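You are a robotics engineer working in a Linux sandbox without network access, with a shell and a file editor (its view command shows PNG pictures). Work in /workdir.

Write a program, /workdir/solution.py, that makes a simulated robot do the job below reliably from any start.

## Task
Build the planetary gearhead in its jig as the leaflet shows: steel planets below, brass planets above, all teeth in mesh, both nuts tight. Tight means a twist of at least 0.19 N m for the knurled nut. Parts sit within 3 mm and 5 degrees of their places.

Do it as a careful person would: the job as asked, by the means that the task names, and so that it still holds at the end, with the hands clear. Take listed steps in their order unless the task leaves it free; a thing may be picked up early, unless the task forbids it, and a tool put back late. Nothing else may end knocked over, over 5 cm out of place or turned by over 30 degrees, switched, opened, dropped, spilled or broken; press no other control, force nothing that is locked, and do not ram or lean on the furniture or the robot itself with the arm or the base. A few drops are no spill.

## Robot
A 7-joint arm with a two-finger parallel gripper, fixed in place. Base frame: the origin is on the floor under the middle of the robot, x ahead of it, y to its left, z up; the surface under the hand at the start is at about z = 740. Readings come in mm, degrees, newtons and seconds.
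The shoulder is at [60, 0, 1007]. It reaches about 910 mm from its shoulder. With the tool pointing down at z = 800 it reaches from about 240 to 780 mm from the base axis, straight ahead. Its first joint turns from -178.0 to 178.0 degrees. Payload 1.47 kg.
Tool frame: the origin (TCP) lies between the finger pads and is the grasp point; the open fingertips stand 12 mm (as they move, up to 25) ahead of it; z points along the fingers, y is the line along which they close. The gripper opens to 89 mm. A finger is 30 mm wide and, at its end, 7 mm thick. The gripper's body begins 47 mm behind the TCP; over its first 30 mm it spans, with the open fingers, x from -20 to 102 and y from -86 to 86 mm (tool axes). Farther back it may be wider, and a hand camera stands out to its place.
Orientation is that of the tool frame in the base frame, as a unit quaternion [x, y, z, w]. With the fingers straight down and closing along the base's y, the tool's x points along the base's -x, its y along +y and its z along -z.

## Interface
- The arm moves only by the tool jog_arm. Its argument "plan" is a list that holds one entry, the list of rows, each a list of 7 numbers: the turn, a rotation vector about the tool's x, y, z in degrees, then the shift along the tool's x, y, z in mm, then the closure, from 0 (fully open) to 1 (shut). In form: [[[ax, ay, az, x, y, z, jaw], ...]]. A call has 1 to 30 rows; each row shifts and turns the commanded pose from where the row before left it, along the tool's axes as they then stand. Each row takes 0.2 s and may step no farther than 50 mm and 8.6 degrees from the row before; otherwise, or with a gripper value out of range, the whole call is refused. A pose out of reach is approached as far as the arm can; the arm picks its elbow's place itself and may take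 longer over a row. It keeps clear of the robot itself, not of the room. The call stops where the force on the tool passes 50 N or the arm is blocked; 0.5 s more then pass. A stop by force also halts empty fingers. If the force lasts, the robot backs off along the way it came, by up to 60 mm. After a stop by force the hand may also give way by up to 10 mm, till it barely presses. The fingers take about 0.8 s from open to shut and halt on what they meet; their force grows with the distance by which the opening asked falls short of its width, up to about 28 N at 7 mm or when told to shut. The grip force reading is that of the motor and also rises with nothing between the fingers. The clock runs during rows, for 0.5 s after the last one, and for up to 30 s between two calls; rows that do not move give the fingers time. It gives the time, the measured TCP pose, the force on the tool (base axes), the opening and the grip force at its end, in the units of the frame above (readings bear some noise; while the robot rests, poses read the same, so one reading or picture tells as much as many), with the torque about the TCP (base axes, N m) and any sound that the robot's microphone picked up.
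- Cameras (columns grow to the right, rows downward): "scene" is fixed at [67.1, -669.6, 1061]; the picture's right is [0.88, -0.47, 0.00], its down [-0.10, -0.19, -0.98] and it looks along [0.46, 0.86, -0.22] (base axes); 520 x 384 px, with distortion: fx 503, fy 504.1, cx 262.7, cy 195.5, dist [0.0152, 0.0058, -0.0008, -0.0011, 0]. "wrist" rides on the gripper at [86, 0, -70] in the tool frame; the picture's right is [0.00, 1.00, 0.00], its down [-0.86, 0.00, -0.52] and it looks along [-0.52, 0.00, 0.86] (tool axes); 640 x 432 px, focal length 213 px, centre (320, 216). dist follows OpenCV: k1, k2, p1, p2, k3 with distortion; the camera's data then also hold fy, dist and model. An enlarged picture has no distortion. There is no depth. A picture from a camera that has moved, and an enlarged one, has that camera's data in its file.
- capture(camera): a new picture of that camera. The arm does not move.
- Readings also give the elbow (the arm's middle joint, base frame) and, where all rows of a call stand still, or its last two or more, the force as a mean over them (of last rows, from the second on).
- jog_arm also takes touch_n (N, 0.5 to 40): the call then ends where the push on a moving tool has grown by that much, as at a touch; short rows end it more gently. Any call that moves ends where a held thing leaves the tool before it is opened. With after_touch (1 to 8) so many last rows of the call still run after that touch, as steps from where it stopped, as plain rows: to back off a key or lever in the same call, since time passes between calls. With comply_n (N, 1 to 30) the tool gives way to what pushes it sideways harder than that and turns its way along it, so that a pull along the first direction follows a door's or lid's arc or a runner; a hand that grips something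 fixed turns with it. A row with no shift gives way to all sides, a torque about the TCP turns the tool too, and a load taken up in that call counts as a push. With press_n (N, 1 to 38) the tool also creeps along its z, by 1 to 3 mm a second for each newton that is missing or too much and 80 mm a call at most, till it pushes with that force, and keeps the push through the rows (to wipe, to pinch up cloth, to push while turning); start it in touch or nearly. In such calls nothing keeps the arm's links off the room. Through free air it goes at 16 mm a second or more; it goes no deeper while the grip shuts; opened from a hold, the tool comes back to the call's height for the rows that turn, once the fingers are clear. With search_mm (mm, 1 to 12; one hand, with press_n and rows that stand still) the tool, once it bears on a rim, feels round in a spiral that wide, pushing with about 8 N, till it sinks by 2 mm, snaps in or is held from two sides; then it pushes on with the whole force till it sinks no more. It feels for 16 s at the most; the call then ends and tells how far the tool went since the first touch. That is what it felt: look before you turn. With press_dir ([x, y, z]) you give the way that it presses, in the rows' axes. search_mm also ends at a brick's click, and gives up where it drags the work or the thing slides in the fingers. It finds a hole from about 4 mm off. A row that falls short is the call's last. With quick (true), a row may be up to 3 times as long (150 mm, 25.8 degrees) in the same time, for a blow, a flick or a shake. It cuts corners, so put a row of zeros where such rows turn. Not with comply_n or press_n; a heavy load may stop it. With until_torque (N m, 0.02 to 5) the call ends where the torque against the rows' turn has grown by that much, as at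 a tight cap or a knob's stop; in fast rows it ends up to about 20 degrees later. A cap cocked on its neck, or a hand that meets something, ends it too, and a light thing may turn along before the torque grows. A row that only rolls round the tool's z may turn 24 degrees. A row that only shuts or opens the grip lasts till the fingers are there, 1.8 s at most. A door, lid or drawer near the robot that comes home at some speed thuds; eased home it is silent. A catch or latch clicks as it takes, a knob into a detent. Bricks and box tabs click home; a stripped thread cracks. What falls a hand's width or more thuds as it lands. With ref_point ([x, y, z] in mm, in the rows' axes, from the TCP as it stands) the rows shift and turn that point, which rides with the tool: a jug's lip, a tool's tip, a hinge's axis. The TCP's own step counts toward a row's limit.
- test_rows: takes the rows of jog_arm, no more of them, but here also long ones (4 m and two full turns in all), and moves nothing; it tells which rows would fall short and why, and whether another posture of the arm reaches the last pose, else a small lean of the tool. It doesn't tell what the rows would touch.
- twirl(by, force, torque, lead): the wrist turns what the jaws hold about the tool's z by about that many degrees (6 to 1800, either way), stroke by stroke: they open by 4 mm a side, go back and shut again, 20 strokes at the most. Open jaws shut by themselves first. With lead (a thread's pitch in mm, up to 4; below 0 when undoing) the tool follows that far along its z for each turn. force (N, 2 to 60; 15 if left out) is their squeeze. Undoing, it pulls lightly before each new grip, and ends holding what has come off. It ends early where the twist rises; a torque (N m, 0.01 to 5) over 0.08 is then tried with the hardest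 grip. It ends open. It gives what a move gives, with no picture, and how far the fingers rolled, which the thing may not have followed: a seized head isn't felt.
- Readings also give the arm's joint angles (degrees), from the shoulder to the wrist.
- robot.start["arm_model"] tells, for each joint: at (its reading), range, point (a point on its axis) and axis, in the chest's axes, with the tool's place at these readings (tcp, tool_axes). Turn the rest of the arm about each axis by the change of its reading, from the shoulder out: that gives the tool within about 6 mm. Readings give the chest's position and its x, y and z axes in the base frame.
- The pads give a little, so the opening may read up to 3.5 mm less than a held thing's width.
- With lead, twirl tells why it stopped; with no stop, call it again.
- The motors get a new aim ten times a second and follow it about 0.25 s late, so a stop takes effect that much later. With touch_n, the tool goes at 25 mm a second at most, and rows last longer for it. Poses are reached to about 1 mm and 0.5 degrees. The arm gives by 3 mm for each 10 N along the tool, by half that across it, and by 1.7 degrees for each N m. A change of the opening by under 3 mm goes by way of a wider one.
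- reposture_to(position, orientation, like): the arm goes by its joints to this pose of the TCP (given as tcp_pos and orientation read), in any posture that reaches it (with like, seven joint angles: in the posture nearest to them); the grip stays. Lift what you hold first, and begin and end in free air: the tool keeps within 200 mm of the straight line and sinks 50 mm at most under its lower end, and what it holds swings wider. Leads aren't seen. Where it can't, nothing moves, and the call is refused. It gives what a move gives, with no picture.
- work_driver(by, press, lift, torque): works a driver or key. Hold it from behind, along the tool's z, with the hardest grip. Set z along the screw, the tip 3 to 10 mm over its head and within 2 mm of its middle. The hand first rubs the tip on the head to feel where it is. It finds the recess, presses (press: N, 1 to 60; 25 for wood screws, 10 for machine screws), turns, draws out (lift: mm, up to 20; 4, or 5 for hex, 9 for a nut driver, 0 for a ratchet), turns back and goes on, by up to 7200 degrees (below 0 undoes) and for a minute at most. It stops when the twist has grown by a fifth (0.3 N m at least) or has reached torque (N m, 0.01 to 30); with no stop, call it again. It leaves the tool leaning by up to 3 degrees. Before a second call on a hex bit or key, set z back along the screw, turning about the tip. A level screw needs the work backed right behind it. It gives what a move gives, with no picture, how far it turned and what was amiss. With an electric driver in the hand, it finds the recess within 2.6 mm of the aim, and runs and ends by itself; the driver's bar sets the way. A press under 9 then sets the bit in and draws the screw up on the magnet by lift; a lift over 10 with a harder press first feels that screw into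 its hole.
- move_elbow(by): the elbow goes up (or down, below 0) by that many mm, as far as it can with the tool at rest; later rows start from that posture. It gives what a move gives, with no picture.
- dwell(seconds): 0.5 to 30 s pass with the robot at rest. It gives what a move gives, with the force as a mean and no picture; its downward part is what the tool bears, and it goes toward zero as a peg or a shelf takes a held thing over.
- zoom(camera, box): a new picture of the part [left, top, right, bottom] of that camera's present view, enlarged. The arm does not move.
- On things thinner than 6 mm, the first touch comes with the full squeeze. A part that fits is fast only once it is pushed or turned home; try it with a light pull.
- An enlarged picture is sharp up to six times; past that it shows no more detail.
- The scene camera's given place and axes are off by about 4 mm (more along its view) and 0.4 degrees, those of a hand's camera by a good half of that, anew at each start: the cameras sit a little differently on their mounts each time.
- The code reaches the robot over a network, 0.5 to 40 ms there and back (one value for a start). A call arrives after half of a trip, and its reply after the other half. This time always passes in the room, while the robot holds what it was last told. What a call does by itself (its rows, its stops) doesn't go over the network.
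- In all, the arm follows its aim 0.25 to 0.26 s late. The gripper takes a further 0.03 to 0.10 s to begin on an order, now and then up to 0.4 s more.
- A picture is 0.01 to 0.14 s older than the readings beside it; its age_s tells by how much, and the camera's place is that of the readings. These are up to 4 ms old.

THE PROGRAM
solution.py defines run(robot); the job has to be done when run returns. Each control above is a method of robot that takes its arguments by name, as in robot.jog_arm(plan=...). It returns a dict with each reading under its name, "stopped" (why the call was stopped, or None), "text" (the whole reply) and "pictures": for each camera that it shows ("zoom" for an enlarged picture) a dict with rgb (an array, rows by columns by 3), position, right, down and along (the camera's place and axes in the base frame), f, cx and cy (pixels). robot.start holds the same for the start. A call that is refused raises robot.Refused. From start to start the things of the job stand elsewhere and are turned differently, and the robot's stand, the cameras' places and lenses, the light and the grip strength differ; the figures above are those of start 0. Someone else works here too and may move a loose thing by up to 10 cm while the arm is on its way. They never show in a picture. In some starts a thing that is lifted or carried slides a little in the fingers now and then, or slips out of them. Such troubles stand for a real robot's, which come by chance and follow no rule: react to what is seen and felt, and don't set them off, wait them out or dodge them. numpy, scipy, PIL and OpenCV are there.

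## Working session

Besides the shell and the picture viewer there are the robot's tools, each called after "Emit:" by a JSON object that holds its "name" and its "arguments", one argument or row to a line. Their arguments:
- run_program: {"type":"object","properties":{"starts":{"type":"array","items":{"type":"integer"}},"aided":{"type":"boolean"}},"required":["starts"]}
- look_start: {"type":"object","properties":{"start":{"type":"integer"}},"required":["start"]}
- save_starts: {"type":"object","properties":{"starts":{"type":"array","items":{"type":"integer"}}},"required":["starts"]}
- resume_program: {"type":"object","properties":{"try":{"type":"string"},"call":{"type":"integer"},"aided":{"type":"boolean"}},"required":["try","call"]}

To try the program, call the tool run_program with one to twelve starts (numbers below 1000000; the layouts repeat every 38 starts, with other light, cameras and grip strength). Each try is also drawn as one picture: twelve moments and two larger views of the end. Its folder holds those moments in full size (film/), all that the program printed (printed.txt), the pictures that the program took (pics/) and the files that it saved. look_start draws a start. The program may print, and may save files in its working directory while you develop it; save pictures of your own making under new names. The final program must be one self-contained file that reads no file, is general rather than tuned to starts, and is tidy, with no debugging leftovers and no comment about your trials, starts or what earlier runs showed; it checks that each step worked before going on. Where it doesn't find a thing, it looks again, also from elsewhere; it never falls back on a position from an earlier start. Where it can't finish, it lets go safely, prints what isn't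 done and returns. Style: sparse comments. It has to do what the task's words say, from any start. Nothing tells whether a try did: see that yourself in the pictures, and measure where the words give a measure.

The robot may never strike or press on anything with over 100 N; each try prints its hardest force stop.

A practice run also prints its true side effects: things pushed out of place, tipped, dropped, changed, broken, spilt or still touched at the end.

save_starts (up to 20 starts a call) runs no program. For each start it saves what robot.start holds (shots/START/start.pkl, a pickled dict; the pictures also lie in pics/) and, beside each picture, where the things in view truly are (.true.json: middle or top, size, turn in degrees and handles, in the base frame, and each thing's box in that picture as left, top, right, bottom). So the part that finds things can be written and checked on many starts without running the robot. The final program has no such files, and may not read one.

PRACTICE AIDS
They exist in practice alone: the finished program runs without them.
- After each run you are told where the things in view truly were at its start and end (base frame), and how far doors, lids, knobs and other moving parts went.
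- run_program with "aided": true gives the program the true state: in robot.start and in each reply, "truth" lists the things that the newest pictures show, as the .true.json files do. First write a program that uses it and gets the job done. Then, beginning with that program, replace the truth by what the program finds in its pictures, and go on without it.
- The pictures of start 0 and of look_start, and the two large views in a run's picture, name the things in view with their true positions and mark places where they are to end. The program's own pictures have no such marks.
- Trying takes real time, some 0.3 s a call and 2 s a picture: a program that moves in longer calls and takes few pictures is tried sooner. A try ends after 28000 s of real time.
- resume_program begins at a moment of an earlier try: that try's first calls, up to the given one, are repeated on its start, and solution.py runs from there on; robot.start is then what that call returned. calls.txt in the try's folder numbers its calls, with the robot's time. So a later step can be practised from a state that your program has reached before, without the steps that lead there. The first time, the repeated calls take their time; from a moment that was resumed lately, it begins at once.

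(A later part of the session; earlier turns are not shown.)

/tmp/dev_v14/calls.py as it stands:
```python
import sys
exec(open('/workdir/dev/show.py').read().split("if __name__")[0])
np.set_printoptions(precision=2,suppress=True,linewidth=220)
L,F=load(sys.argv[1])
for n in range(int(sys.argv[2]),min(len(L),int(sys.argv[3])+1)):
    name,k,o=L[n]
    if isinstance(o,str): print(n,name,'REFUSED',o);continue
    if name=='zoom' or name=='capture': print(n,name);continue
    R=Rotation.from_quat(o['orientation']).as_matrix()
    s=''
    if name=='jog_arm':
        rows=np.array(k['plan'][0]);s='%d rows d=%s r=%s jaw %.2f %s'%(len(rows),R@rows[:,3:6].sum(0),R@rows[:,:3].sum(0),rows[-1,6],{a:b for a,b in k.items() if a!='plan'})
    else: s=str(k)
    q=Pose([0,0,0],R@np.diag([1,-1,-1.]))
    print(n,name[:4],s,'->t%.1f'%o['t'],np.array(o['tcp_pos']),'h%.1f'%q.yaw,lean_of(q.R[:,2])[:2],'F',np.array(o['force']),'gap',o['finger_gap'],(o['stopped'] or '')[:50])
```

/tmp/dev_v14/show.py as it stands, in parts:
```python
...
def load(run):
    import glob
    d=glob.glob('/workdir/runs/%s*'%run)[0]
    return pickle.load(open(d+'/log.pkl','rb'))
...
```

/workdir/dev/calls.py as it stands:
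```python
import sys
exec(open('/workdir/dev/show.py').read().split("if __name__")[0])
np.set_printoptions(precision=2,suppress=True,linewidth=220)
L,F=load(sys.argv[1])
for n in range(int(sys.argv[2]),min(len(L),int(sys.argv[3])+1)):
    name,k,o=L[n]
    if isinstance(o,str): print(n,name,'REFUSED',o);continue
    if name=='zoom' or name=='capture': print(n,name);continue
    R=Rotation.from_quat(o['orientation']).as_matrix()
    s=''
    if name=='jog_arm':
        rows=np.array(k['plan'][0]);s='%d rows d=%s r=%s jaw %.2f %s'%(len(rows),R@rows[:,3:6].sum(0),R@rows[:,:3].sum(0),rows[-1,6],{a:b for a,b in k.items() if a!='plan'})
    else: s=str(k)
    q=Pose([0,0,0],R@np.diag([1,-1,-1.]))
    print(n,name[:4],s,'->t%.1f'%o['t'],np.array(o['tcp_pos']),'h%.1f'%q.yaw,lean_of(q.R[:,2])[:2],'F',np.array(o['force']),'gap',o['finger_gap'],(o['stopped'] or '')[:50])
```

```bash
cd /workdir && cat dev/c_task.py dev/z_log.py
```

```text
# ---------------------------------------------------------------- the work cell

THINGS = PARTS + (STAND,)
FOOT = SHOULDER * [1, 1, 0] + UP * BENCH_Z


def risk(room):
    return float(np.exp(-room / 2.0))


def near(points, centre, radius=150.0):
    return points[np.linalg.norm((points - centre)[:, :2], axis=1) < radius]


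def apart(a, b):
    return float(np.linalg.norm((a - b)[:2]))


class Cell:
    """Keeps track of the things on the bench and moves the hand among them."""

    def __init__(self, robot):
        self.robot, self.arm, self.ground = robot, Arm(robot), Ground()
        self.jig = None
        self.loose, self.built, self.memory = [], [], []
        self.part = self.hold = self.lost = None
        self.turns = itertools.cycle((90, -90, 0))

    @property
    def bench(self):
        return self.jig.p[2] if self.jig else BENCH_Z

    @property
    def stud_top(self):
        return self.bench + 26 + HOUSING.height

    def obstacles(self, *without):
        return np.vstack([self.ground.tall] + [p.tops for p in self.loose + self.built if p not in without])

    def safe_height(self, aims, floor=0.0):
        arm, opening = self.arm, OPEN * (1 - self.arm.jaw)
        boxes = hand_boxes(0, max(opening, arm.gap))
        boxes[0, 4] = tip_ahead(min(opening, arm.gap) if self.part is None else arm.gap)
        if self.part:
            body = self.hold.pose.apply(np.vstack([self.part.kind.tops, self.part.kind.tops * [1, 1, 0]]))
            boxes = np.vstack([boxes, [body[:, 0].min() - 3, body[:, 0].max() + 3, -1,
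                                       np.abs(body[:, 1]).max() + 3, body[:, 2].max() + 1]])
        points, z = self.obstacles(), self.bench + floor + boxes[:, 4].max() + 16
        for aim in aims:
            local = near(points, aim.p, 200)
            while clearance(aim.at_height(z), boxes, local) < 12 and z < BENCH_Z + 320:
                z += 5
        return z

    def check_grip(self):
        arm, part = self.arm, self.part
        if part:
            part.pose = arm.pose * self.hold.pose
        if part and arm.gap < self.hold.width - 2.5:
            arm.run(arm.still(4))
            if arm.gap > 2.5:
                raise Trouble(f'the {part.kind.label} has shifted in the fingers')
            self.lost, self.part = part, None
            raise Trouble(f'the {part.kind.label} slipped out of the fingers')

    def travel(self, aim):
        """Goes up, across over all that is or may have been put in the way, and down to the aim."""
        arm = self.arm
        way = apart(aim.p, arm.aim.p)
        floor = max([p.kind.height for p in self.loose] + [0]) if way > 60 else 0
        count = int(way / 15 + abs(aim.heading - arm.aim.heading) / 10) + 2
        z = self.safe_height([arm.aim.toward(aim, t) for t in np.linspace(0, 1, count)], floor)
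        arm.move(*[a.at_height(max(z, a.p[2])).pulled_in() for a in (arm.aim, aim)], aim)
        self.check_grip()
        if np.linalg.norm(arm.pose.p - aim.p) > 12:
            raise Trouble(f'the arm fell short of its aim ({arm.stopped})')

    def rise(self):
        """Goes up and draws in, clear of everything."""
        arm, turn = self.arm, azimuth(self.arm.aim.p)
        z = max(self.safe_height([arm.aim]), arm.aim.p[2], self.stud_top + 40)
        heading = turn + np.clip(arm.aim.heading - turn, -120, 120)
        arm.move(arm.aim.at_height(z).pulled_in(), Aim(FOOT + polar(450, turn, 290), heading))

    def view_from(self, point, heading, height, back=0.0, side=0.0, roll=0.0):
        if abs(self.arm.joints[2]) > 32 and not self.part:
            self.rise()
            self.arm.unwind(self.arm.aim)
            note('unwound', self.arm.joints)
        aim = Aim([0, 0, 0], heading, polar(roll, heading))
        eye = point + rot(aim.lean) @ rot_z(heading) @ [back, side, height]
        aim = aim.shifted(eye - aim.R @ CAMERA).pulled_in()
        while self.safe_height([aim]) > BENCH_Z + 200 and aim.stretch() > 500:
            aim = aim.shifted(polar(-15, azimuth(aim.p)))
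        self.travel(aim.at_height(max(aim.p[2], self.safe_height([aim]))).pulled_in())

    def two_views(self, point, height, radius, turn=0.0):
        heading = azimuth(point) + wrap(np.clip(self.arm.aim.heading - azimuth(point), -120, 120) + turn, 241)
        first, views = np.sign((self.arm.pose.p - point) @ polar(1, heading + 90)) or 1, []
        for side in (first, -first):
            self.view_from(point, heading, height, 0.5 * radius, 0.22 * height * side)
            views.append(self.arm.look(point, radius))
        return views

    def sweep(self):
        """Pictures of the whole bench, each time with the hand turned another way."""
        views, turn = [], next(self.turns)
        for bearing in np.linspace(45, -45, 7) * (1 if self.arm.pose.p[1] > 0 else -1):
            aim = Aim([0, 0, 0], bearing + turn)
            aim = aim.shifted(FOOT + polar(540, bearing, 330) + polar(50, bearing + turn) - aim.R @ CAMERA)
            if not views:
                if self.jig:
                    self.rise()
                self.arm.unwind(aim)
            if np.linalg.norm(self.arm.pose.p - aim.p) > 10:
                self.travel(aim)
            views += [self.arm.look(FOOT + polar(r, bearing), 145) for r in (395, 690)]
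        self.ground.add(views)
        return views

    def find_jig(self):
        """Finds the jig and, on its locators, the error of the camera's mount; then all loose things."""
        for _ in range(3):
            views = self.sweep()
            found = sort_out(recognise(views, [JIG], BENCH_Z), views, {JIG: 1}, lambda p: p.fit)
            if not found:
                continue
            guess, close = found[0].pose, []
            top = guess.apply(UP * JIG_TOP)
            self.loose = [Part(HOUSING, guess.shifted([x, y, 0])) for x in (-90, 0, 90) for y in (-90, 0, 90)]
            for heading, *place in ((90, 175, 0, 0, 0), (90, 190, 86, 0, 20), (135, 260, 60, 0, 0),
                                    (30, 185, 40, 0, -20), (-30, 185, 40, 0, 20), (-90, 175, 0, 0, 0),
                                    (-135, 260, 100, 0, 0), (-90, 190, 86, 0, -20)):
                self.view_from(top, heading, *place)
                close.append(self.arm.look(top, 62))
            guess = judge(Part(JIG, guess), close[:1], reaches=(5, 3, 2, 1.2)).pose
            jig, mount, count, error = calibrate(close, guess, np.zeros(6))
            note('jig', jig.p, jig.yaw, mount, count, error)
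            self.loose = []
            if count >= 12 and error < 0.3:
                self.jig, self.arm.mount, self.built = jig, mount, [Part(JIG, jig)]
                for view in views:
                    view.correct(mount)
                return self.take_stock(views)
            self.rise()
        raise Trouble('the jig was not found')

    def missing(self, kind):
        return kind.count - sum(p.kind is kind for p in self.loose + self.built + [self.part] if p)

    def rank(self, part):
        """The fit, raised or lowered by what close looks at that spot have shown."""
        credit = sum(c for kind, face, c in self.memory if kind is part.kind and np.linalg.norm(face - part.face) < 8)
        return min(part.fit, 1.0) + 0.1 * part.fit + float(np.clip(credit, -0.6, 0.4))

    def take_stock(self, views, wanted=None):
        """Brings the list of loose things up to date with a sweep, or with a close pair of views."""
        close = len(views) == 2
        counts = {k: k.count - sum(p.kind is k for p in self.built + [self.part] if p) for k in THINGS}
        kinds = [k for k in THINGS if counts[k] > 0]
        unseen = [p for p in self.loose if (close or p.astray) and not (close and all(shows(v, p) for v in views))]
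        expected = [p for p in self.loose if p not in unseen]

        def choose(guesses):
            free = [p for p in guesses if not any(
                apart(p.face, q.face) < 150 and q.clashes(p, min(views, key=lambda v: apart(v.camera.p, p.face)))
                for q in self.built)]
            self.loose = sort_out(free + unseen, views, counts, lambda p: self.rank(p) - 0.3 * (p in unseen))
            return guesses

        guesses = choose(recognise(views, kinds, self.bench, [judge(p, views) for p in expected]))
        doubtful = [k for k in kinds if sum(p.kind is k and (p.fit > 0.65 or p in unseen) for p in self.loose) < counts[k]]
        if doubtful:
            guesses = choose(recognise(views, doubtful, self.bench + 8, guesses, True))
        if wanted and close and self.missing(wanted):
            choose(guesses + recognise_raised(views, wanted, self.bench))
        if close:
            seen = [p for p in self.loose if p not in unseen]
            self.memory += [(p.kind, p.face, 0.3) for p in seen if p.fit > 0.8]
            self.memory += [(p.kind, p.face, -0.4) for p in expected
                            if not any(q.kind is p.kind and apart(p.face, q.face) < 8 for q in seen)]
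        note('stock', len(self.loose), [k.name for k in doubtful], ' '.join('%s %.2f%s' % (p.kind.name[:3], p.fit, '*' * p.astray) for p in self.loose if p not in unseen))
        for p in self.loose:
            if p not in unseen and close:
                keep_fit('stock', p.kind.name, views[-1], p.pose)

    def search(self, kind):
        """Looks for a missing part where it was lost, then on the jig, then all over the bench."""
        spots = [self.lost.pose.p] if self.lost else []
        self.lost = None
        for spot in spots + [self.jig.p]:
            height = 70 if apart(spot, self.jig.p) < 60 else 0
            self.take_stock(self.two_views(np.r_[spot[:2], self.bench + height], 240, 100), kind)
            if not self.missing(kind):
                return
        self.take_stock(self.sweep(), kind)

    def locate(self, kind):
        """A freshly seen loose part of that kind; one that has gone astray comes first."""
        def choose(parts):
            return max(parts, key=lambda p: 999 * p.astray + 200 * min(p.fit, 0.8) - apart(p.pose.p, self.jig.p))

        for attempt in range(6):
            if self.lost or not any(p.kind is kind for p in self.loose):
                self.search(kind)
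            parts = [p for p in self.loose if p.kind is kind]
            if parts:
                views = self.two_views(choose(parts).pose.p, 250, 85, 70 * (attempt > 0))
                self.ground.add(views)
                self.take_stock(views, kind)
                parts = [p for p in self.loose if p.kind is kind and all(shows(v, p) for v in views)]
                if parts:
                    return choose(parts)
        raise Lost(f'no {kind.label} was found')

    def free_spot(self, part):
        spots = np.array([FOOT + polar(r, a) for r in range(360, 640, 20) for a in range(-42, 43, 3)])
        spots = spots[spots[:, 0] > 400]
        points = self.obstacles()[:, :2]
        room = np.array([np.linalg.norm(points - s[:2], axis=1).min() for s in spots]) - part.kind.radius
        best = spots[np.argmax(np.minimum(room, 55) - 0.04 * np.linalg.norm(spots - part.pose.p, axis=1))]
        return np.r_[best[:2], self.bench]


# ---------------------------------------------------------------- handling

class Hand(Cell):
    """Picks parts up and puts them in place."""

    def place_costs(self, kind, target, offset, points, slack):
        boxes, out = hand_boxes(kind.width, kind.width + slack), {}
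        for heading in kind.grips:
            aim = Aim.of(target * grip_of(kind, heading, offset))
            if aim.in_reach():
                out[heading] = (risk(clearance(aim, boxes, points)) + 0.004 * abs(offset)
                                + 2e-4 * abs(aim.heading - azimuth(aim.p)))
        return out

    def pick_cost(self, part, grip, points, width):
        aim, boxes = Aim.of(part.pose * grip), hand_boxes(width, width + 8)
        if not (aim.in_reach() and aim.backed(25).in_reach()) or lowest(aim, boxes) < self.bench + 0.3:
            return np.inf
        return risk(clearance(aim, boxes, points) - 2) + 2e-4 * abs(aim.heading - azimuth(aim.p))

    def direct_grip(self, part, target, slack):
        """The grip that suits both the part's place and its target, that target turned to suit, and the pick's cost."""
        kind, points, options = part.kind, self.obstacles(part), []
        here, there = near(points, part.pose.p), near(points, target.p)
        for offset in (0, 3, -3, 6, -6) if kind in (STEEL, BRASS) else (0,):
            places = self.place_costs(kind, target, offset, there, slack)
            for heading in kind.grips:
                pick = self.pick_cost(part, grip_of(kind, heading, offset), here, kind.width)
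                pick += 0.004 * abs(wrap(heading, 180)) * (kind.period == 180)
                options += [(pick + cost, cost - min(places.values()) + pick, heading, offset, h - heading)
                            for h, cost in places.items() if (h - heading) % kind.period == 0]
        total, avoidable, heading, offset, turn = min(options)
        note('plan', kind.name, total, avoidable, heading, offset, turn)
        return grip_of(kind, heading, offset), target * upright([0, 0, 0], turn), avoidable

    def any_grip(self, part, points):
        """The best grip for just moving the part, its width and its cost; the hand leans to reach far."""
        kind, options = part.kind, []
        holds = [(None, kind.width, kind.grips)]
        if kind is HOUSING:
            holds += [(np.array([s * STUD, 0, 52.0]), 5, ANY) for s in (1, -1)]
        if kind in (RING, COVER):
            holds = [(None, kind.width, kind.grips + either_end(45, -45))]
        for (at, width, headings), lean in itertools.product(holds, range(0, 36, 4)):
            for heading in headings if at is not None or kind is not HOUSING or not lean else ():
                if lean and abs(wrap(part.pose.yaw + heading - azimuth(part.pose.p))) > 65:
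                    continue
                grip = grip_of(kind, heading, 0, lean, at, width)
                own = points if at is None else np.vstack([points, part.pose.apply(-at * [1, 1, 0] + UP * 95)])
                cost = self.pick_cost(part, grip, own, width) + 0.01 * lean
                options.append((cost, len(options), grip, width))
        cost, _, grip, width = min(options)
        return grip, width, cost

    def make_room(self, part):
        """Moves the part to a free spot within reach, or first a neighbour that is in the fingers' way."""
        def best(p, *without):
            return self.any_grip(p, near(self.obstacles(p, *without), p.pose.p, 220))

        options = [(best(part)[2], part)]
        if options[0][0] > 1.0:
            others = [p for p in self.loose if p is not part and p.kind is not STAND
                      and apart(p.pose.p, part.pose.p) < p.kind.radius + part.kind.radius + 45]
            options += [(best(p)[2] + best(part, p)[2] + 0.3, p) for p in others]
        cost, part = min(options, key=lambda option: option[0])
< truncated lines 290-326 >
....glide(aim.backed(rise))
            raise Trouble(f'the grip on the {kind.label} failed')
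        view = self.look_at(part)
        self.loose.remove(part)
        self.part, self.hold = part, Hold(part, view, arm.gap)
        keep_fit('hand', kind.name, view, view.tool * self.hold.pose)
        note('hold', kind.name, self.hold.pose.p - (view.tool.inverse() * part.pose).p, self.hold.crisp / kind.usual)
        self.lift()

    def lift(self):
        """Draws the held part up gently: off the bench, or out of the stack and off the studs."""
        arm = self.arm
        self.check_grip()
        foot = self.part.pose.p
        by = self.stud_top + 3 - foot[2] if self.built[1:] and apart(foot, self.jig.p) < 60 else 15
        if by > 1:
            arm.glide(arm.aim.shifted(UP * by), step=8, comply=30 if by == 15 else 3)
            self.check_grip()

    def in_hand(self):
        """Measures whether the part has slid or tipped in the fingers."""
        self.check_grip()
        view, old = self.look_at(self.part), self.hold.pose
        tipped = self.hold.update(view)
        keep_fit('hand', self.part.kind.name, view, view.tool * self.hold.pose)
        note('hand', self.part.kind.name, self.hold.pose.p - old.p, rotvec(self.hold.pose.R @ old.R.T), 'crisp', crispness(self.hold.shape, view, view.tool * self.hold.pose) / self.hold.crisp, 'gap', self.arm.gap)
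        if tipped > 6:
            raise Trouble(f'the {self.part.kind.label} has tipped in the fingers')

    def tool_for(self, pose):
        return Aim.of(pose * self.hold.pose.inverse())

    def height_over(self, target):
        self.check_grip()
        return self.part.pose.p[2] - target.p[2]

    def release(self, slack):
        arm, part = self.arm, self.part
        self.check_grip() if arm.gap < 2.5 else None
        if arm.force[2] > 2.5:
            arm.glide(arm.aim.shifted(UP * 0.25 * arm.force[2]))
        arm.set_gap(arm.gap + slack)
        self.part = None
        arm.glide(arm.aim.backed(20), step=7)
        return part

    def set_down(self):
        """Puts the held part on a free spot of the bench, feeling for it."""
        arm, part = self.arm, self.part
        self.hold.width = arm.gap
        self.lift()
        for _ in range(3):
            spot = self.free_spot(part)
            turn = np.clip(arm.aim.heading - azimuth(arm.aim.p), -120, 120) + azimuth(spot) - arm.aim.heading
            target = upright(spot, part.pose.yaw + turn)
            aim = self.tool_for(target)
            self.travel(aim.shifted(UP * 40))
            arm.glide(aim.shifted(-UP * 10), step=4, touch_n=3)
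            note('set down', self.height_over(target), spot)
            if self.height_over(target) < 9:
                break
            self.take_stock(self.two_views(spot, 250, 85))
        self.loose.append(Part(self.release(8).kind, target))

    def fetch(self, kind, target, slack):
        """Picks up a part of that kind; returns the target, turned to suit the grip."""
        for moves_left in (2, 1, 0):
            part = self.locate(kind)
            grip, turned_target, cost = self.direct_grip(part, target, slack)
            if cost < 1.0 or (np.isfinite(cost) and not moves_left):
                self.pick(part, grip, kind.width)
                return turned_target
            self.make_room(part)
        raise Trouble(f'the {kind.label} could not be gripped')

    def feel_in(self, target):
        """From a stop short of the seat: gives way to the chamfers under a light push, then feels round."""
        arm = self.arm
        for options in ({'comply_n': 1}, {'search_mm': 2}):
            height = self.height_over(target)
            if 'search_mm' in options and apart(self.part.pose.p, target.p) > 0.8:
                above = self.tool_for(target.shifted(UP * (height + 3)))
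                arm.glide(arm.aim.shifted(UP * 3))
                arm.settle(above)
                arm.glide(above.shifted(-UP * (height + 8)), step=2, comply=2, touch_n=4)
            for _ in range(4):
                if self.height_over(target) < 1.8:
                    return self.in_hand()
                height = self.height_over(target)
                arm.press(6, 2 if 'search_mm' in options else 10, **options)
                note('press', options, self.height_over(target), self.part.pose.p - target.p, arm.force, arm.stopped[17:50])
                if self.height_over(target) > height - 2 and arm.force[2] > 3:
                    break
                options = {'comply_n': 1}

    def insert(self, target, rise):
        """Lowers the held part into its place; rise: the height over it at which the part is still free."""
        arm, kind = self.arm, self.part.kind
        for twist in (0, 0, 12) if kind in (MIDDLE, SUN) else (0, 0):
            place = target * upright([0, 0, 0], twist)
            clear = max(rise, self.stud_top + 3 - kind.face - place.p[2]) if self.built[1:] else rise
            self.travel(self.tool_for(place.shifted(UP * clear)))
            self.in_hand()
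            above = self.tool_for(place.shifted(UP * rise))
            arm.settle(above)
            note('above', arm.pose.p - above.p, above.lean)
            arm.glide(above.shifted(-UP * (rise + 5)), step=3, comply=2, touch_n=5)
            note('insert', kind.name, self.height_over(place), self.part.pose.p - place.p, arm.force, arm.stopped[17:50])
            if self.height_over(place) > 1.8:
                self.feel_in(place)
            if self.height_over(place) < 3.0 and apart(self.part.pose.p, place.p) < 5:
                return
            self.lift()
        raise Trouble(f'the {kind.label} would not go in')


# ---------------------------------------------------------------- the job

class Job(Hand):
    def __init__(self, robot):
        super().__init__(robot)
        self.base = self.carrier = None
        self.planets = {}

    def level(self, z, turn=0.0):
        return self.base * upright(UP * z, turn)

    def pin_pose(self, i):
        """Where a planet goes, turned so that its teeth will meet those of the ring."""
        carrier, turn = self.carrier, self.carrier.pose.yaw - self.base.yaw
        return upright(carrier.pose.apply(polar(PIN_RADIUS, 120 * i, carrier.kind.face)), self.base.yaw - 2 * turn)

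    def sun_pose(self, z):
        """The place between the planets, turned so that the teeth meet their gaps."""
        poses = [p.pose for p in self.planets.values()]
        middle = np.mean([p.p for p in poses], axis=0)
        turns = [2 * np.degrees(np.arctan2(*(p.p - middle)[1::-1])) - p.yaw + 15 for p in poses]
        turn = np.degrees(np.angle(np.exp(12j * np.radians(turns)).sum())) / 12
        note('sun pose', middle - self.base.p, wrap(np.array(turns) - self.base.yaw, 30))
        return upright([*middle[:2], self.base.p[2] + z], turn)

    def middle_pose(self):
        pose = self.sun_pose(8.6)
        return upright(pose.p, self.base.yaw + 21 + wrap(pose.yaw - 15 - self.base.yaw - 21, 30))

    def measure_stage(self, views):
        """The top carrier and its planets, which turn and shift a little whenever they are touched."""
        carrier = self.carrier
        shape = carrier_shape(carrier.kind.face, list(self.planets))
        seed = upright([*self.base.p[:2], carrier.pose.p[2]], carrier.pose.yaw)
        pose = best_of(shape, views, shifted(turned(seed, 9, 1.5), 2, 0.4), 0.16)
        pose, fit = refine(shape, views, pose, (50, 50, 0.3, 1, 1, 50), (0.5, 0.35, 0.35))
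        if fit > 0.25:
            carrier.pose = Pose([*pose.p[:2], carrier.pose.p[2]], pose.R)
        keep_fit('stage', carrier.kind.name, views[-1], carrier.pose)
        for i, planet in self.planets.items():
            pose = best_of(planet.kind.shape, views, turned(self.pin_pose(i), 15, 2))
            planet.pose = refine(planet.kind.shape, views, pose, STANDING, (0.5, 0.35))[0]
            keep_fit('stage', planet.kind.name, views[-1], planet.pose)
        note('stage', carrier.face - self.base.p, 'yaw', carrier.pose.yaw - self.base.yaw, 'tilt', carrier.pose.tilt, 'fit', fit)

    def view_stack(self, z, turn=0.0):
        return self.two_views(np.r_[self.jig.p[:2], z], 175, 50, turn)

    def inspect(self, kind, target):
        """The part as seen in its place, or None."""
        for turn in (0, 90):
            views = self.view_stack(target.p[2] + kind.face, turn)
            if self.carrier and kind not in (MIDDLE, COVER, NUT):
                self.measure_stage(views)
            pose = target
            for span, step, heights in ((2.4, 0.4, [0]), (1.2, 0.4, spread(7, 1) + 4)):
                spins = turned(pose, min(kind.period / 2, 15 if kind.period < 180 else 2), 2)
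                poses = [p.shifted(UP * z) for p in shifted([pose], span, step) for z in heights]
                pose = best_of(kind.shape, views, poses, 0.2)
                pose = best_of(kind.shape, views, [Pose(pose.p, p.R) for p in spins])
            sigma = (50, 50, 50, 1, 1, 50) if kind.period < 120 else FREE
            part = judge(Part(kind, pose), views, sigma, (0.8, 0.5, 0.35, 0.35))
            off = part.pose.p - target.p
            keep_fit('placed', kind.name, views[-1], part.pose)
            note('inspect', kind.name, off, 'yaw', wrap(part.pose.yaw - target.yaw), 'tilt', part.pose.tilt, 'fit', part.fit)
            if part.fit > 0.55 and abs(off[2]) < 2 and apart(off, 0) < 4 and part.pose.tilt < 4.5:
                return part
        return None

    def recover(self):
        """Frees the hand after a mishap."""
        for _ in range(3):
            try:
                return self.set_down() if self.part else None
            except Trouble as trouble:
                note('TROUBLE', trouble)
        self.lost = self.release(8) if self.part else self.lost

    def put(self, kind, place, rise, slack=6):
        """Fetches a part and puts it where place() says."""
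        for attempt in range(6):
            try:
                if attempt and self.carrier and kind not in (COVER, NUT) and not self.lost:
                    self.measure_stage(self.view_stack(self.carrier.face[2] + 12, 90))
                target = self.fetch(kind, place(), slack)
                self.insert(target, rise)
                self.lost = self.release(slack)
                self.built.append(self.lost)
                try:
                    part = self.inspect(kind, target)
                finally:
                    self.built.pop()
                if part:
                    self.lost = None
                    self.built.append(part)
                    return part
                note('TROUBLE not seen in place')
            except Trouble as trouble:
                note('TROUBLE', trouble)
                self.robot.capture(camera='scene')
                self.recover()
        raise Lost(f'the {kind.label} is not in its place')

    def stage(self, carrier, kind):
        """Puts three planets on the carrier, in the order that leaves the fingers most room."""
        def cost(order):
            total, points = 0.0, near(self.obstacles(), carrier.face, 130)
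            for i in order:
                target = self.pin_pose(i)
                total += min(min(self.place_costs(kind, target, d, points, 4).values()) for d in (0, 3, -3, 6, -6))
                points = np.vstack([points, target.apply(kind.tops)])
            return total

        self.carrier, self.planets = carrier, {}
        for i in min(itertools.permutations(range(3)), key=cost):
            self.planets[i] = self.put(kind, lambda: self.pin_pose(i), 16, 4)

    def nut(self, side):
        arm = self.arm
        target = self.fetch(NUT, self.base * upright([side * STUD, 0, 58.6]), 8)
        self.insert(target, 14)
        for _ in range(8):
            arm.read(self.robot.twirl(by=1800, force=15, torque=0.28, lead=1.0))
            note('twirl', (arm.pose * self.hold.pose).p - target.p, arm.gap, arm.reply['text'].split('chest axes')[1].split('\n')[1:])
            if arm.stopped:
                break
        arm.jaw = 1 - arm.gap / OPEN
        self.release(0)
        self.built.append(self.inspect(NUT, self.base * upright([side * STUD, 0, 53.3])))

    def build(self):
        self.find_jig()
        housing = self.put(HOUSING, lambda: self.jig.shifted(UP * 26), 22)
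        self.base = upright(housing.pose.apply(UP * 28), housing.pose.yaw)
        self.stage(self.put(OUTPUT, lambda: self.level(-44.0, 24), 49), STEEL)
        self.put(RING, lambda: self.level(0), 72)
        self.stage(self.put(MIDDLE, self.middle_pose, 17), BRASS)
        self.put(RING, lambda: self.level(21.5), 51)
        self.put(SUN, lambda: self.sun_pose(29), 17)
        self.put(COVER, lambda: self.level(43), 29)
        for side in (1, -1)[:NUTS]:
            self.nut(side)


NUTS = 0


def run(robot):
    try:
        Job(robot).build()
    except (Trouble, Lost) as trouble:
        print('Not finished:', trouble)


# ---- development logging
import pickle as _pk, time as _time, os as _os
np.set_printoptions(precision=2, suppress=True, linewidth=220)
_LOG = []
_FITS = []


class _Rec:
    def __init__(self, robot, replay=None, upto=0):
        self._r, self.Refused = robot, robot.Refused
        self._replay, self._upto, self._n = replay, upto, 0
        self.start = replay[0][2] if replay else robot.start
        _LOG.append(('start', {}, self.start))

    def __getattr__(self, name):
        def call(**k):
            self._n += 1
            if self._n <= self._upto:
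                n, _, out = self._replay[self._n]
                assert n == name, ('replay differs', self._n, n, name)
                if isinstance(out, str):
                    _LOG.append((name, k, out))
                    raise self.Refused(out)
                out = dict(out)
                out['pictures'] = {c: dict(p, rgb=cv2.imdecode(p['rgb'], 1)) for c, p in out['pictures'].items()}
            else:
                try:
                    out = getattr(self._r, name)(**k)
                except self.Refused as e:
                    _LOG.append((name, k, str(e)))
                    raise
            keep = dict(out)
            keep['pictures'] = {c: dict(p, rgb=cv2.imencode('.png', np.asarray(p['rgb']))[1]) for c, p in out.get('pictures', {}).items()}
            _LOG.append((name, k, keep))
            return out
        return call


def note(*a):
    print('[%d]' % (len(_LOG) - 1), *[round(float(x), 2) if isinstance(x, (float, np.floating)) else x for x in a])


def keep_fit(tag, kind, view, pose):
    _FITS.append((tag, kind, len(_LOG) - 1, view.camera.p, view.camera.R, pose.p, pose.R))


_run = run


def run(robot):
    replay = _pk.load(open(REPLAY[0], 'rb'))[0] if REPLAY else None
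    t = _time.time()
    try:
        _run(_Rec(robot, replay, REPLAY[1] if REPLAY else 0))
    finally:
        _pk.dump((_LOG, _FITS), open('log.pkl', 'wb'))
        print('real', round(_time.time() - t), 's, cpu', round(_time.process_time()))
```

```bash
cd /workdir && sed -n 283,332p dev/c_task.py
```

```text
        options = [(best(part)[2], part)]
        if options[0][0] > 1.0:
            others = [p for p in self.loose if p is not part and p.kind is not STAND
                      and apart(p.pose.p, part.pose.p) < p.kind.radius + part.kind.radius + 45]
            options += [(best(p)[2] + best(part, p)[2] + 0.3, p) for p in others]
        cost, part = min(options, key=lambda option: option[0])
        grip, width, _ = best(part)
        note('make room', part.kind.name, cost, grip.heading, grip.lean, width)
        if not np.isfinite(cost):
            raise Trouble(f'the {part.kind.label} is out of reach')
        self.pick(part, grip, width)
        self.set_down()

    def look_at(self, part):
        kind = part.kind
        if kind is SUN:
            return self.arm.look(part.pose.apply(UP * 21), 17)
        return self.arm.look(part.face, kind.radius + 5)

    def pick(self, part, grip, width):
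        arm, kind = self.arm, part.kind
        rise = 52.0 if width < 10 else kind.height - kind.tip + 10
        arm.jaw = 1 - (width + 8) / OPEN
        self.travel(Aim.of(part.pose * grip).backed(rise))
        view, old = self.look_at(part), part.pose
        pose, _ = refine(kind.shape, [view], best_of(kind.shape, [view], shifted([old], 2, 0.5), 0.2))
        fit = crispness(kind.shape, view, pose) / kind.usual
        keep_fit('before', kind.name, view, pose)
        note('before', kind.name, pose.p, pose.p - old.p, wrap(pose.yaw - old.yaw), 'fit', fit)
        if fit < 0.4:
            raise Trouble(f'the {kind.label} is no longer where it was')
        part.pose = Pose(pose.p, old.R) if kind is NUT else pose
        aim = Aim.of(part.pose * grip)
        arm.settle(aim.backed(min(rise, 25)))
        arm.glide(aim, touch_n=5)
        if np.linalg.norm(arm.pose.p - aim.p) > 3.5:
            arm.glide(aim.backed(rise))
            raise Trouble(f'the fingers met something beside the {kind.label}')
        arm.set_gap(0)
        note('gripped', arm.pose.p - aim.p, arm.gap, arm.force)
        if abs(arm.gap - width) > 3:
            arm.set_gap(max(width, arm.gap) + 8)
            arm.glide(aim.backed(rise))
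            raise Trouble(f'the grip on the {kind.label} failed')
        view = self.look_at(part)
        self.loose.remove(part)
        self.part, self.hold = part, Hold(part, view, arm.gap)
        keep_fit('hand', kind.name, view, view.tool * self.hold.pose)
        note('hold', kind.name, self.hold.pose.p - (view.tool.inverse() * part.pose).p, self.hold.crisp / kind.usual)
```

```bash
cd /workdir && ls runs | tail -20; grep -n "twirl" runs/014_start0/printed.txt runs/014_start9/printed.txt | cut -c1-520; python3 - <<'E'
import pickle
s=pickle.load(open('shots/0/start.pkl','rb'))
print(s.keys()); print(repr(s.get('stopped')), s['text'][:200])
E
```

```text
009_start0
010_start0
011_start0
012_start0
012_start1
012_start10
012_start11
012_start2
012_start3
012_start4
012_start5
012_start6
012_start7
012_start8
012_start9
013_start0
014_start0
014_start1
014_start6
014_start9
runs/014_start0/printed.txt:149:[355] twirl [  0.09  -0.51 -10.78] 37.7 ['fingers rolled: 1100.0', 'strokes: 7']
runs/014_start0/printed.txt:150:[357] twirl [  0.04   0.39 -13.27] 37.7 ['fingers rolled: 900.0', 'strokes: 6']
runs/014_start0/printed.txt:151:[359] twirl [ -0.25   1.55 -13.18] 37.7 ['fingers rolled: 202.0', 'strokes: 5', 'stopped: the twist at the wrist rose to the torque asked for']
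runs/014_start0/printed.txt:161:[385] twirl [  0.4   -1.66 -10.66] 37.9 ['fingers rolled: 1060.0', 'strokes: 7']
runs/014_start0/printed.txt:162:[387] twirl [  0.55  -1.24 -12.96] 37.9 ['fingers rolled: 890.0', 'strokes: 6']
runs/014_start0/printed.txt:163:[389] twirl [  1.09  -1.65 -13.46] 37.9 ['fingers rolled: 277.0', 'strokes: 4', 'stopped: the twist at the wrist rose to the torque asked for']
runs/014_start9/printed.txt:167:[395] twirl [ -1.62   1.41 -11.71] 37.8 ['fingers rolled: 1060.0', 'strokes: 7']
runs/014_start9/printed.txt:168:[397] twirl [ -0.92   1.   -13.32] 37.8 ['fingers rolled: 910.0', 'strokes: 6']
runs/014_start9/printed.txt:169:[399] twirl [ -1.22   0.04 -13.54] 37.8 ['fingers rolled: 419.0', 'strokes: 7']
runs/014_start9/printed.txt:170:[401] twirl [ -0.56  -0.2  -13.14] 37.8 ['fingers rolled: 123.0', 'strokes: 4', 'stopped: the twist at the wrist rose to the torque asked for']
runs/014_start9/printed.txt:188:[445] twirl [  0.38   1.42 -11.38] 37.8 ['fingers rolled: 1060.0', 'strokes: 7']
runs/014_start9/printed.txt:189:[447] twirl [  0.28   1.48 -14.07] 37.8 ['fingers rolled: 900.0', 'strokes: 6']
runs/014_start9/printed.txt:190:[449] twirl [ -0.68   0.87 -15.28] 37.8 ['fingers rolled: 209.0', 'strokes: 4', 'stopped: it turns too hard, or the strokes slip, at about 0.25 N m']
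dict_keys(['stopped', 'text', 't', 'tcp_pos', 'orientation', 'force', 'moment', 'finger_gap', 'gripper_force', 'joint angles', 'elbow', 'chest position', 'chest axes', 'pictures', 'arm_model'])
None t: 0.0
tcp_pos: [395.3, 197.7, 1053.6]
orientation: [0.0, 1.0, 0.0, 0.0]
force: [0.5, 0.3, 0.2]
moment: [-0.03, 0.03, 0.0]
finger_gap: 89.0
gripper_force: 0.1
joint angles: [67.3, -20.9, -30.8, 120.3,
```

```bash
cd /workdir && sed -n 140,175p runs/014_start0/printed.txt | cut -c1-250; python3 dev/calls.py 014_start9 392 404 | cut -c1-330; python3 - <<'E'
import pickle
L,F=pickle.load(open('runs/014_start9/log.pkl','rb'))
for i in (401,449):
    print(L[i][2]['text']); print([k for k in L[i][2]])
E
```

```text
[337] inspect cover [-0.03  0.01 70.56] moved [-0.56  0.44  0.15] yaw 89.68 -0.16 tilt 0.33 fit 0.95
[341] stock 3 [] nut 1.07
[341] plan nut 0.0 0.0 345 0 -60
[343] before nut [669.48 -84.36 740.33] [ 0.07 -0.54  0.  ] -2.54 fit 0.89
[346] gripped [-0.08  0.26  0.48] 24.7 [-0.19 -0.19  0.19]
[348] hand nut [-0.26 -0.23  0.01] [-0.17  0.1  -0.  ] fit 1.12 free [-0.1   0.01  0.08] gap 24.7
[350] hand nut [ 0.3  -0.04  0.03] [ 0.01  0.18 -0.  ] fit 1.14 free [-0.4  -0.    0.32] gap 24.7
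[352] nut touch 58.41 [-0.59 -0.37 -8.59] [ 0.8 -1.6  0.1]
[353] nut press 58.41 [-0.55 -0.35 -8.59] [-0.25 -0.06  4.21]
[355] twirl [  0.09  -0.51 -10.78] 37.7 ['fingers rolled: 1100.0', 'strokes: 7']
[357] twirl [  0.04   0.39 -13.27] 37.7 ['fingers rolled: 900.0', 'strokes: 6']
[359] twirl [ -0.25   1.55 -13.18] 37.7 ['fingers rolled: 202.0', 'strokes: 5', 'stopped: the twist at the wrist rose to the torque asked for']
[365] inspect nut [ 0.58 39.79 80.11] moved [ 0.31  0.12 -0.89] yaw -2.8 -2.8 tilt 0.0 fit 0.88
[369] stock 2 [] nut 1.01
[369] plan nut 0.0 0.0 330 0 -60
[371] before nut [ 542.41 -206.92  740.34] [-0.26 -0.04  0.  ] 4.63 fit 0.89
[374] gripped [ 0.09  0.12 -0.33] 24.7 [-0.05 -0.19  0.13]
[376] hand nut [-0.03 -0.07  0.01] [ 0.13  0.17 -0.  ] fit 1.04 free [-0.16 -0.    0.12] gap 24.7
[378] hand nut [ 0.04 -0.38  0.  ] [ 0.04 -0.12 -0.  ] fit 1.1 free [-0.12 -0.    0.09] gap 24.7
[382] nut touch 58.74 [-0.32  0.07 -8.26] [ 0.7  1.  -0.3]
[383] nut press 58.74 [-0.35  0.07 -8.26] [-0.65 -0.06  4.36]
[385] twirl [  0.4   -1.66 -10.66] 37.9 ['fingers rolled: 1060.0', 'strokes: 7']
[387] twirl [  0.55  -1.24 -12.96] 37.9 ['fingers rolled: 890.0', 'strokes: 6']
[389] twirl [  1.09  -1.65 -13.46] 37.9 ['fingers rolled: 277.0', 'strokes: 4', 'stopped: the twist at the wrist rose to the torque asked for']
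[395] inspect nut [ -0.35 -40.77  80.49] moved [-0.14 -0.45 -0.51] yaw 0.83 0.83 tilt 0.0 fit 0.89
real 1610 s
392 jog_ 11 rows d=[  0.03  -0.16 -20.19] r=[-0.01 -0.06  0.02] jaw 1.00 {'comply_n': 2, 'touch_n': 4} ->t557.9 [589.9 -39.5 887.4] h0.2 [-0.12  0.34] F [-0.3  0.5  0.5] gap 24.6 stopped in row 9: the force on the tool changed by
393 jog_ 8 rows d=[0. 0. 0.] r=[0. 0. 0.] jaw 1.00 {'press_n': 5, 'comply_n': 1} ->t560.0 [589.8 -39.5 887.4] h0.2 [-0.12  0.23] F [-1.3 -0.8  3.7] gap 24.6 
394 zoom
395 twir {'by': 1800, 'force': 15, 'torque': 0.28, 'lead': 1.0} ->t621.2 [590.  -39.9 884.3] h-160.3 [0.52 1.02] F [-0.3  0.2  0. ] gap 37.8 
396 zoom
397 twir {'by': 1800, 'force': 15, 'torque': 0.28, 'lead': 1.0} ->t680.4 [590.2 -40.4 882.7] h-170.2 [0.54 0.39] F [-0.5  0.1  0.5] gap 37.8 
398 zoom
399 twir {'by': 1800, 'force': 15, 'torque': 0.28, 'lead': 1.0} ->t741.3 [590.  -40.  882.5] h-49.7 [0.75 0.54] F [0.  0.1 0.2] gap 37.8 
400 zoom
401 twir {'by': 1800, 'force': 15, 'torque': 0.28, 'lead': 1.0} ->t771.1 [590.  -39.9 882.9] h-19.0 [0.38 0.17] F [ 0.1 -0.3  0.3] gap 37.8 the twist at the wrist rose to the torque asked fo
402 jog_ 2 rows d=[0. 0. 0.] r=[0. 0. 0.] jaw 0.61 {} ->t772.0 [590.  -39.9 882.9] h-19.0 [0.38 0.17] F [ 0.8 -0.2 -0.6] gap 35.0 
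403 jog_ 3 rows d=[ 0.02 -0.12 20.  ] r=[0. 0. 0.] jaw 0.61 {'comply_n': 30.0} ->t773.2 [589.3 -39.6 903.2] h-19.0 [0.36 0.06] F [ 1.   0.2 -1.1] gap 35.3 
404 jog_ 6 rows d=[-60.36  61.69  68.85] r=[-0.37 -0.14  0.  ] jaw 0.61 {} ->t775.1 [529.3  20.9 972.7] h-19.0 [-0.11  0.02] F [-0.6 -0.6 -0.4] gap 34.7 
t: 771.1
tcp_pos: [590.0, -39.9, 882.9]
orientation: [0.986, -0.165, -0.002, -0.003]
force: [0.1, -0.3, 0.3]
mean force: [-0.02, -0.06, 0.11]
moment: [0.0, -0.02, 0.02]
finger_gap: 37.8
gripper_force: 0.1
joint angles: [-1.2, 16.9, -3.5, 109.8, 1.7, 53.6, 13.5]
elbow: [195.4, -5.6, 1271.2]
chest position: [0.1, -0.0, 1007.0]
chest axes: [[1.0, 0.0, 0.0], [0.0, 1.0, 0.0], [0.0, 0.0, 1.0]]
fingers rolled: 123.0
strokes: 4
stopped: the twist at the wrist rose to the torque asked for
['stopped', 'text', 't', 'tcp_pos', 'orientation', 'force', 'mean force', 'moment', 'finger_gap', 'gripper_force', 'joint angles', 'elbow', 'chest position', 'chest axes', 'fingers rolled', 'strokes', 'truth', 'pictures']
t: 974.7
tcp_pos: [590.4, 40.2, 879.3]
orientation: [0.983, -0.183, -0.005, -0.005]
force: [-0.4, 0.7, -0.5]
mean force: [0.2, -0.09, 0.05]
moment: [-0.01, 0.01, 0.02]
finger_gap: 37.8
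gripper_force: 0.0
joint angles: [5.4, 17.4, -1.4, 109.6, 1.4, 53.4, 24.3]
elbow: [195.9, 14.8, 1272.4]
chest position: [0.1, -0.0, 1007.0]
chest axes: [[1.0, 0.0, 0.0], [0.0, 1.0, 0.0], [0.0, 0.0, 1.0]]
fingers rolled: 209.0
strokes: 4
stopped: it turns too hard, or the strokes slip, at about 0.25 N m
['stopped', 'text', 't', 'tcp_pos', 'orientation', 'force', 'mean force', 'moment', 'finger_gap', 'gripper_force', 'joint angles', 'elbow', 'chest position', 'chest axes', 'fingers rolled', 'strokes', 'truth', 'pictures']
```

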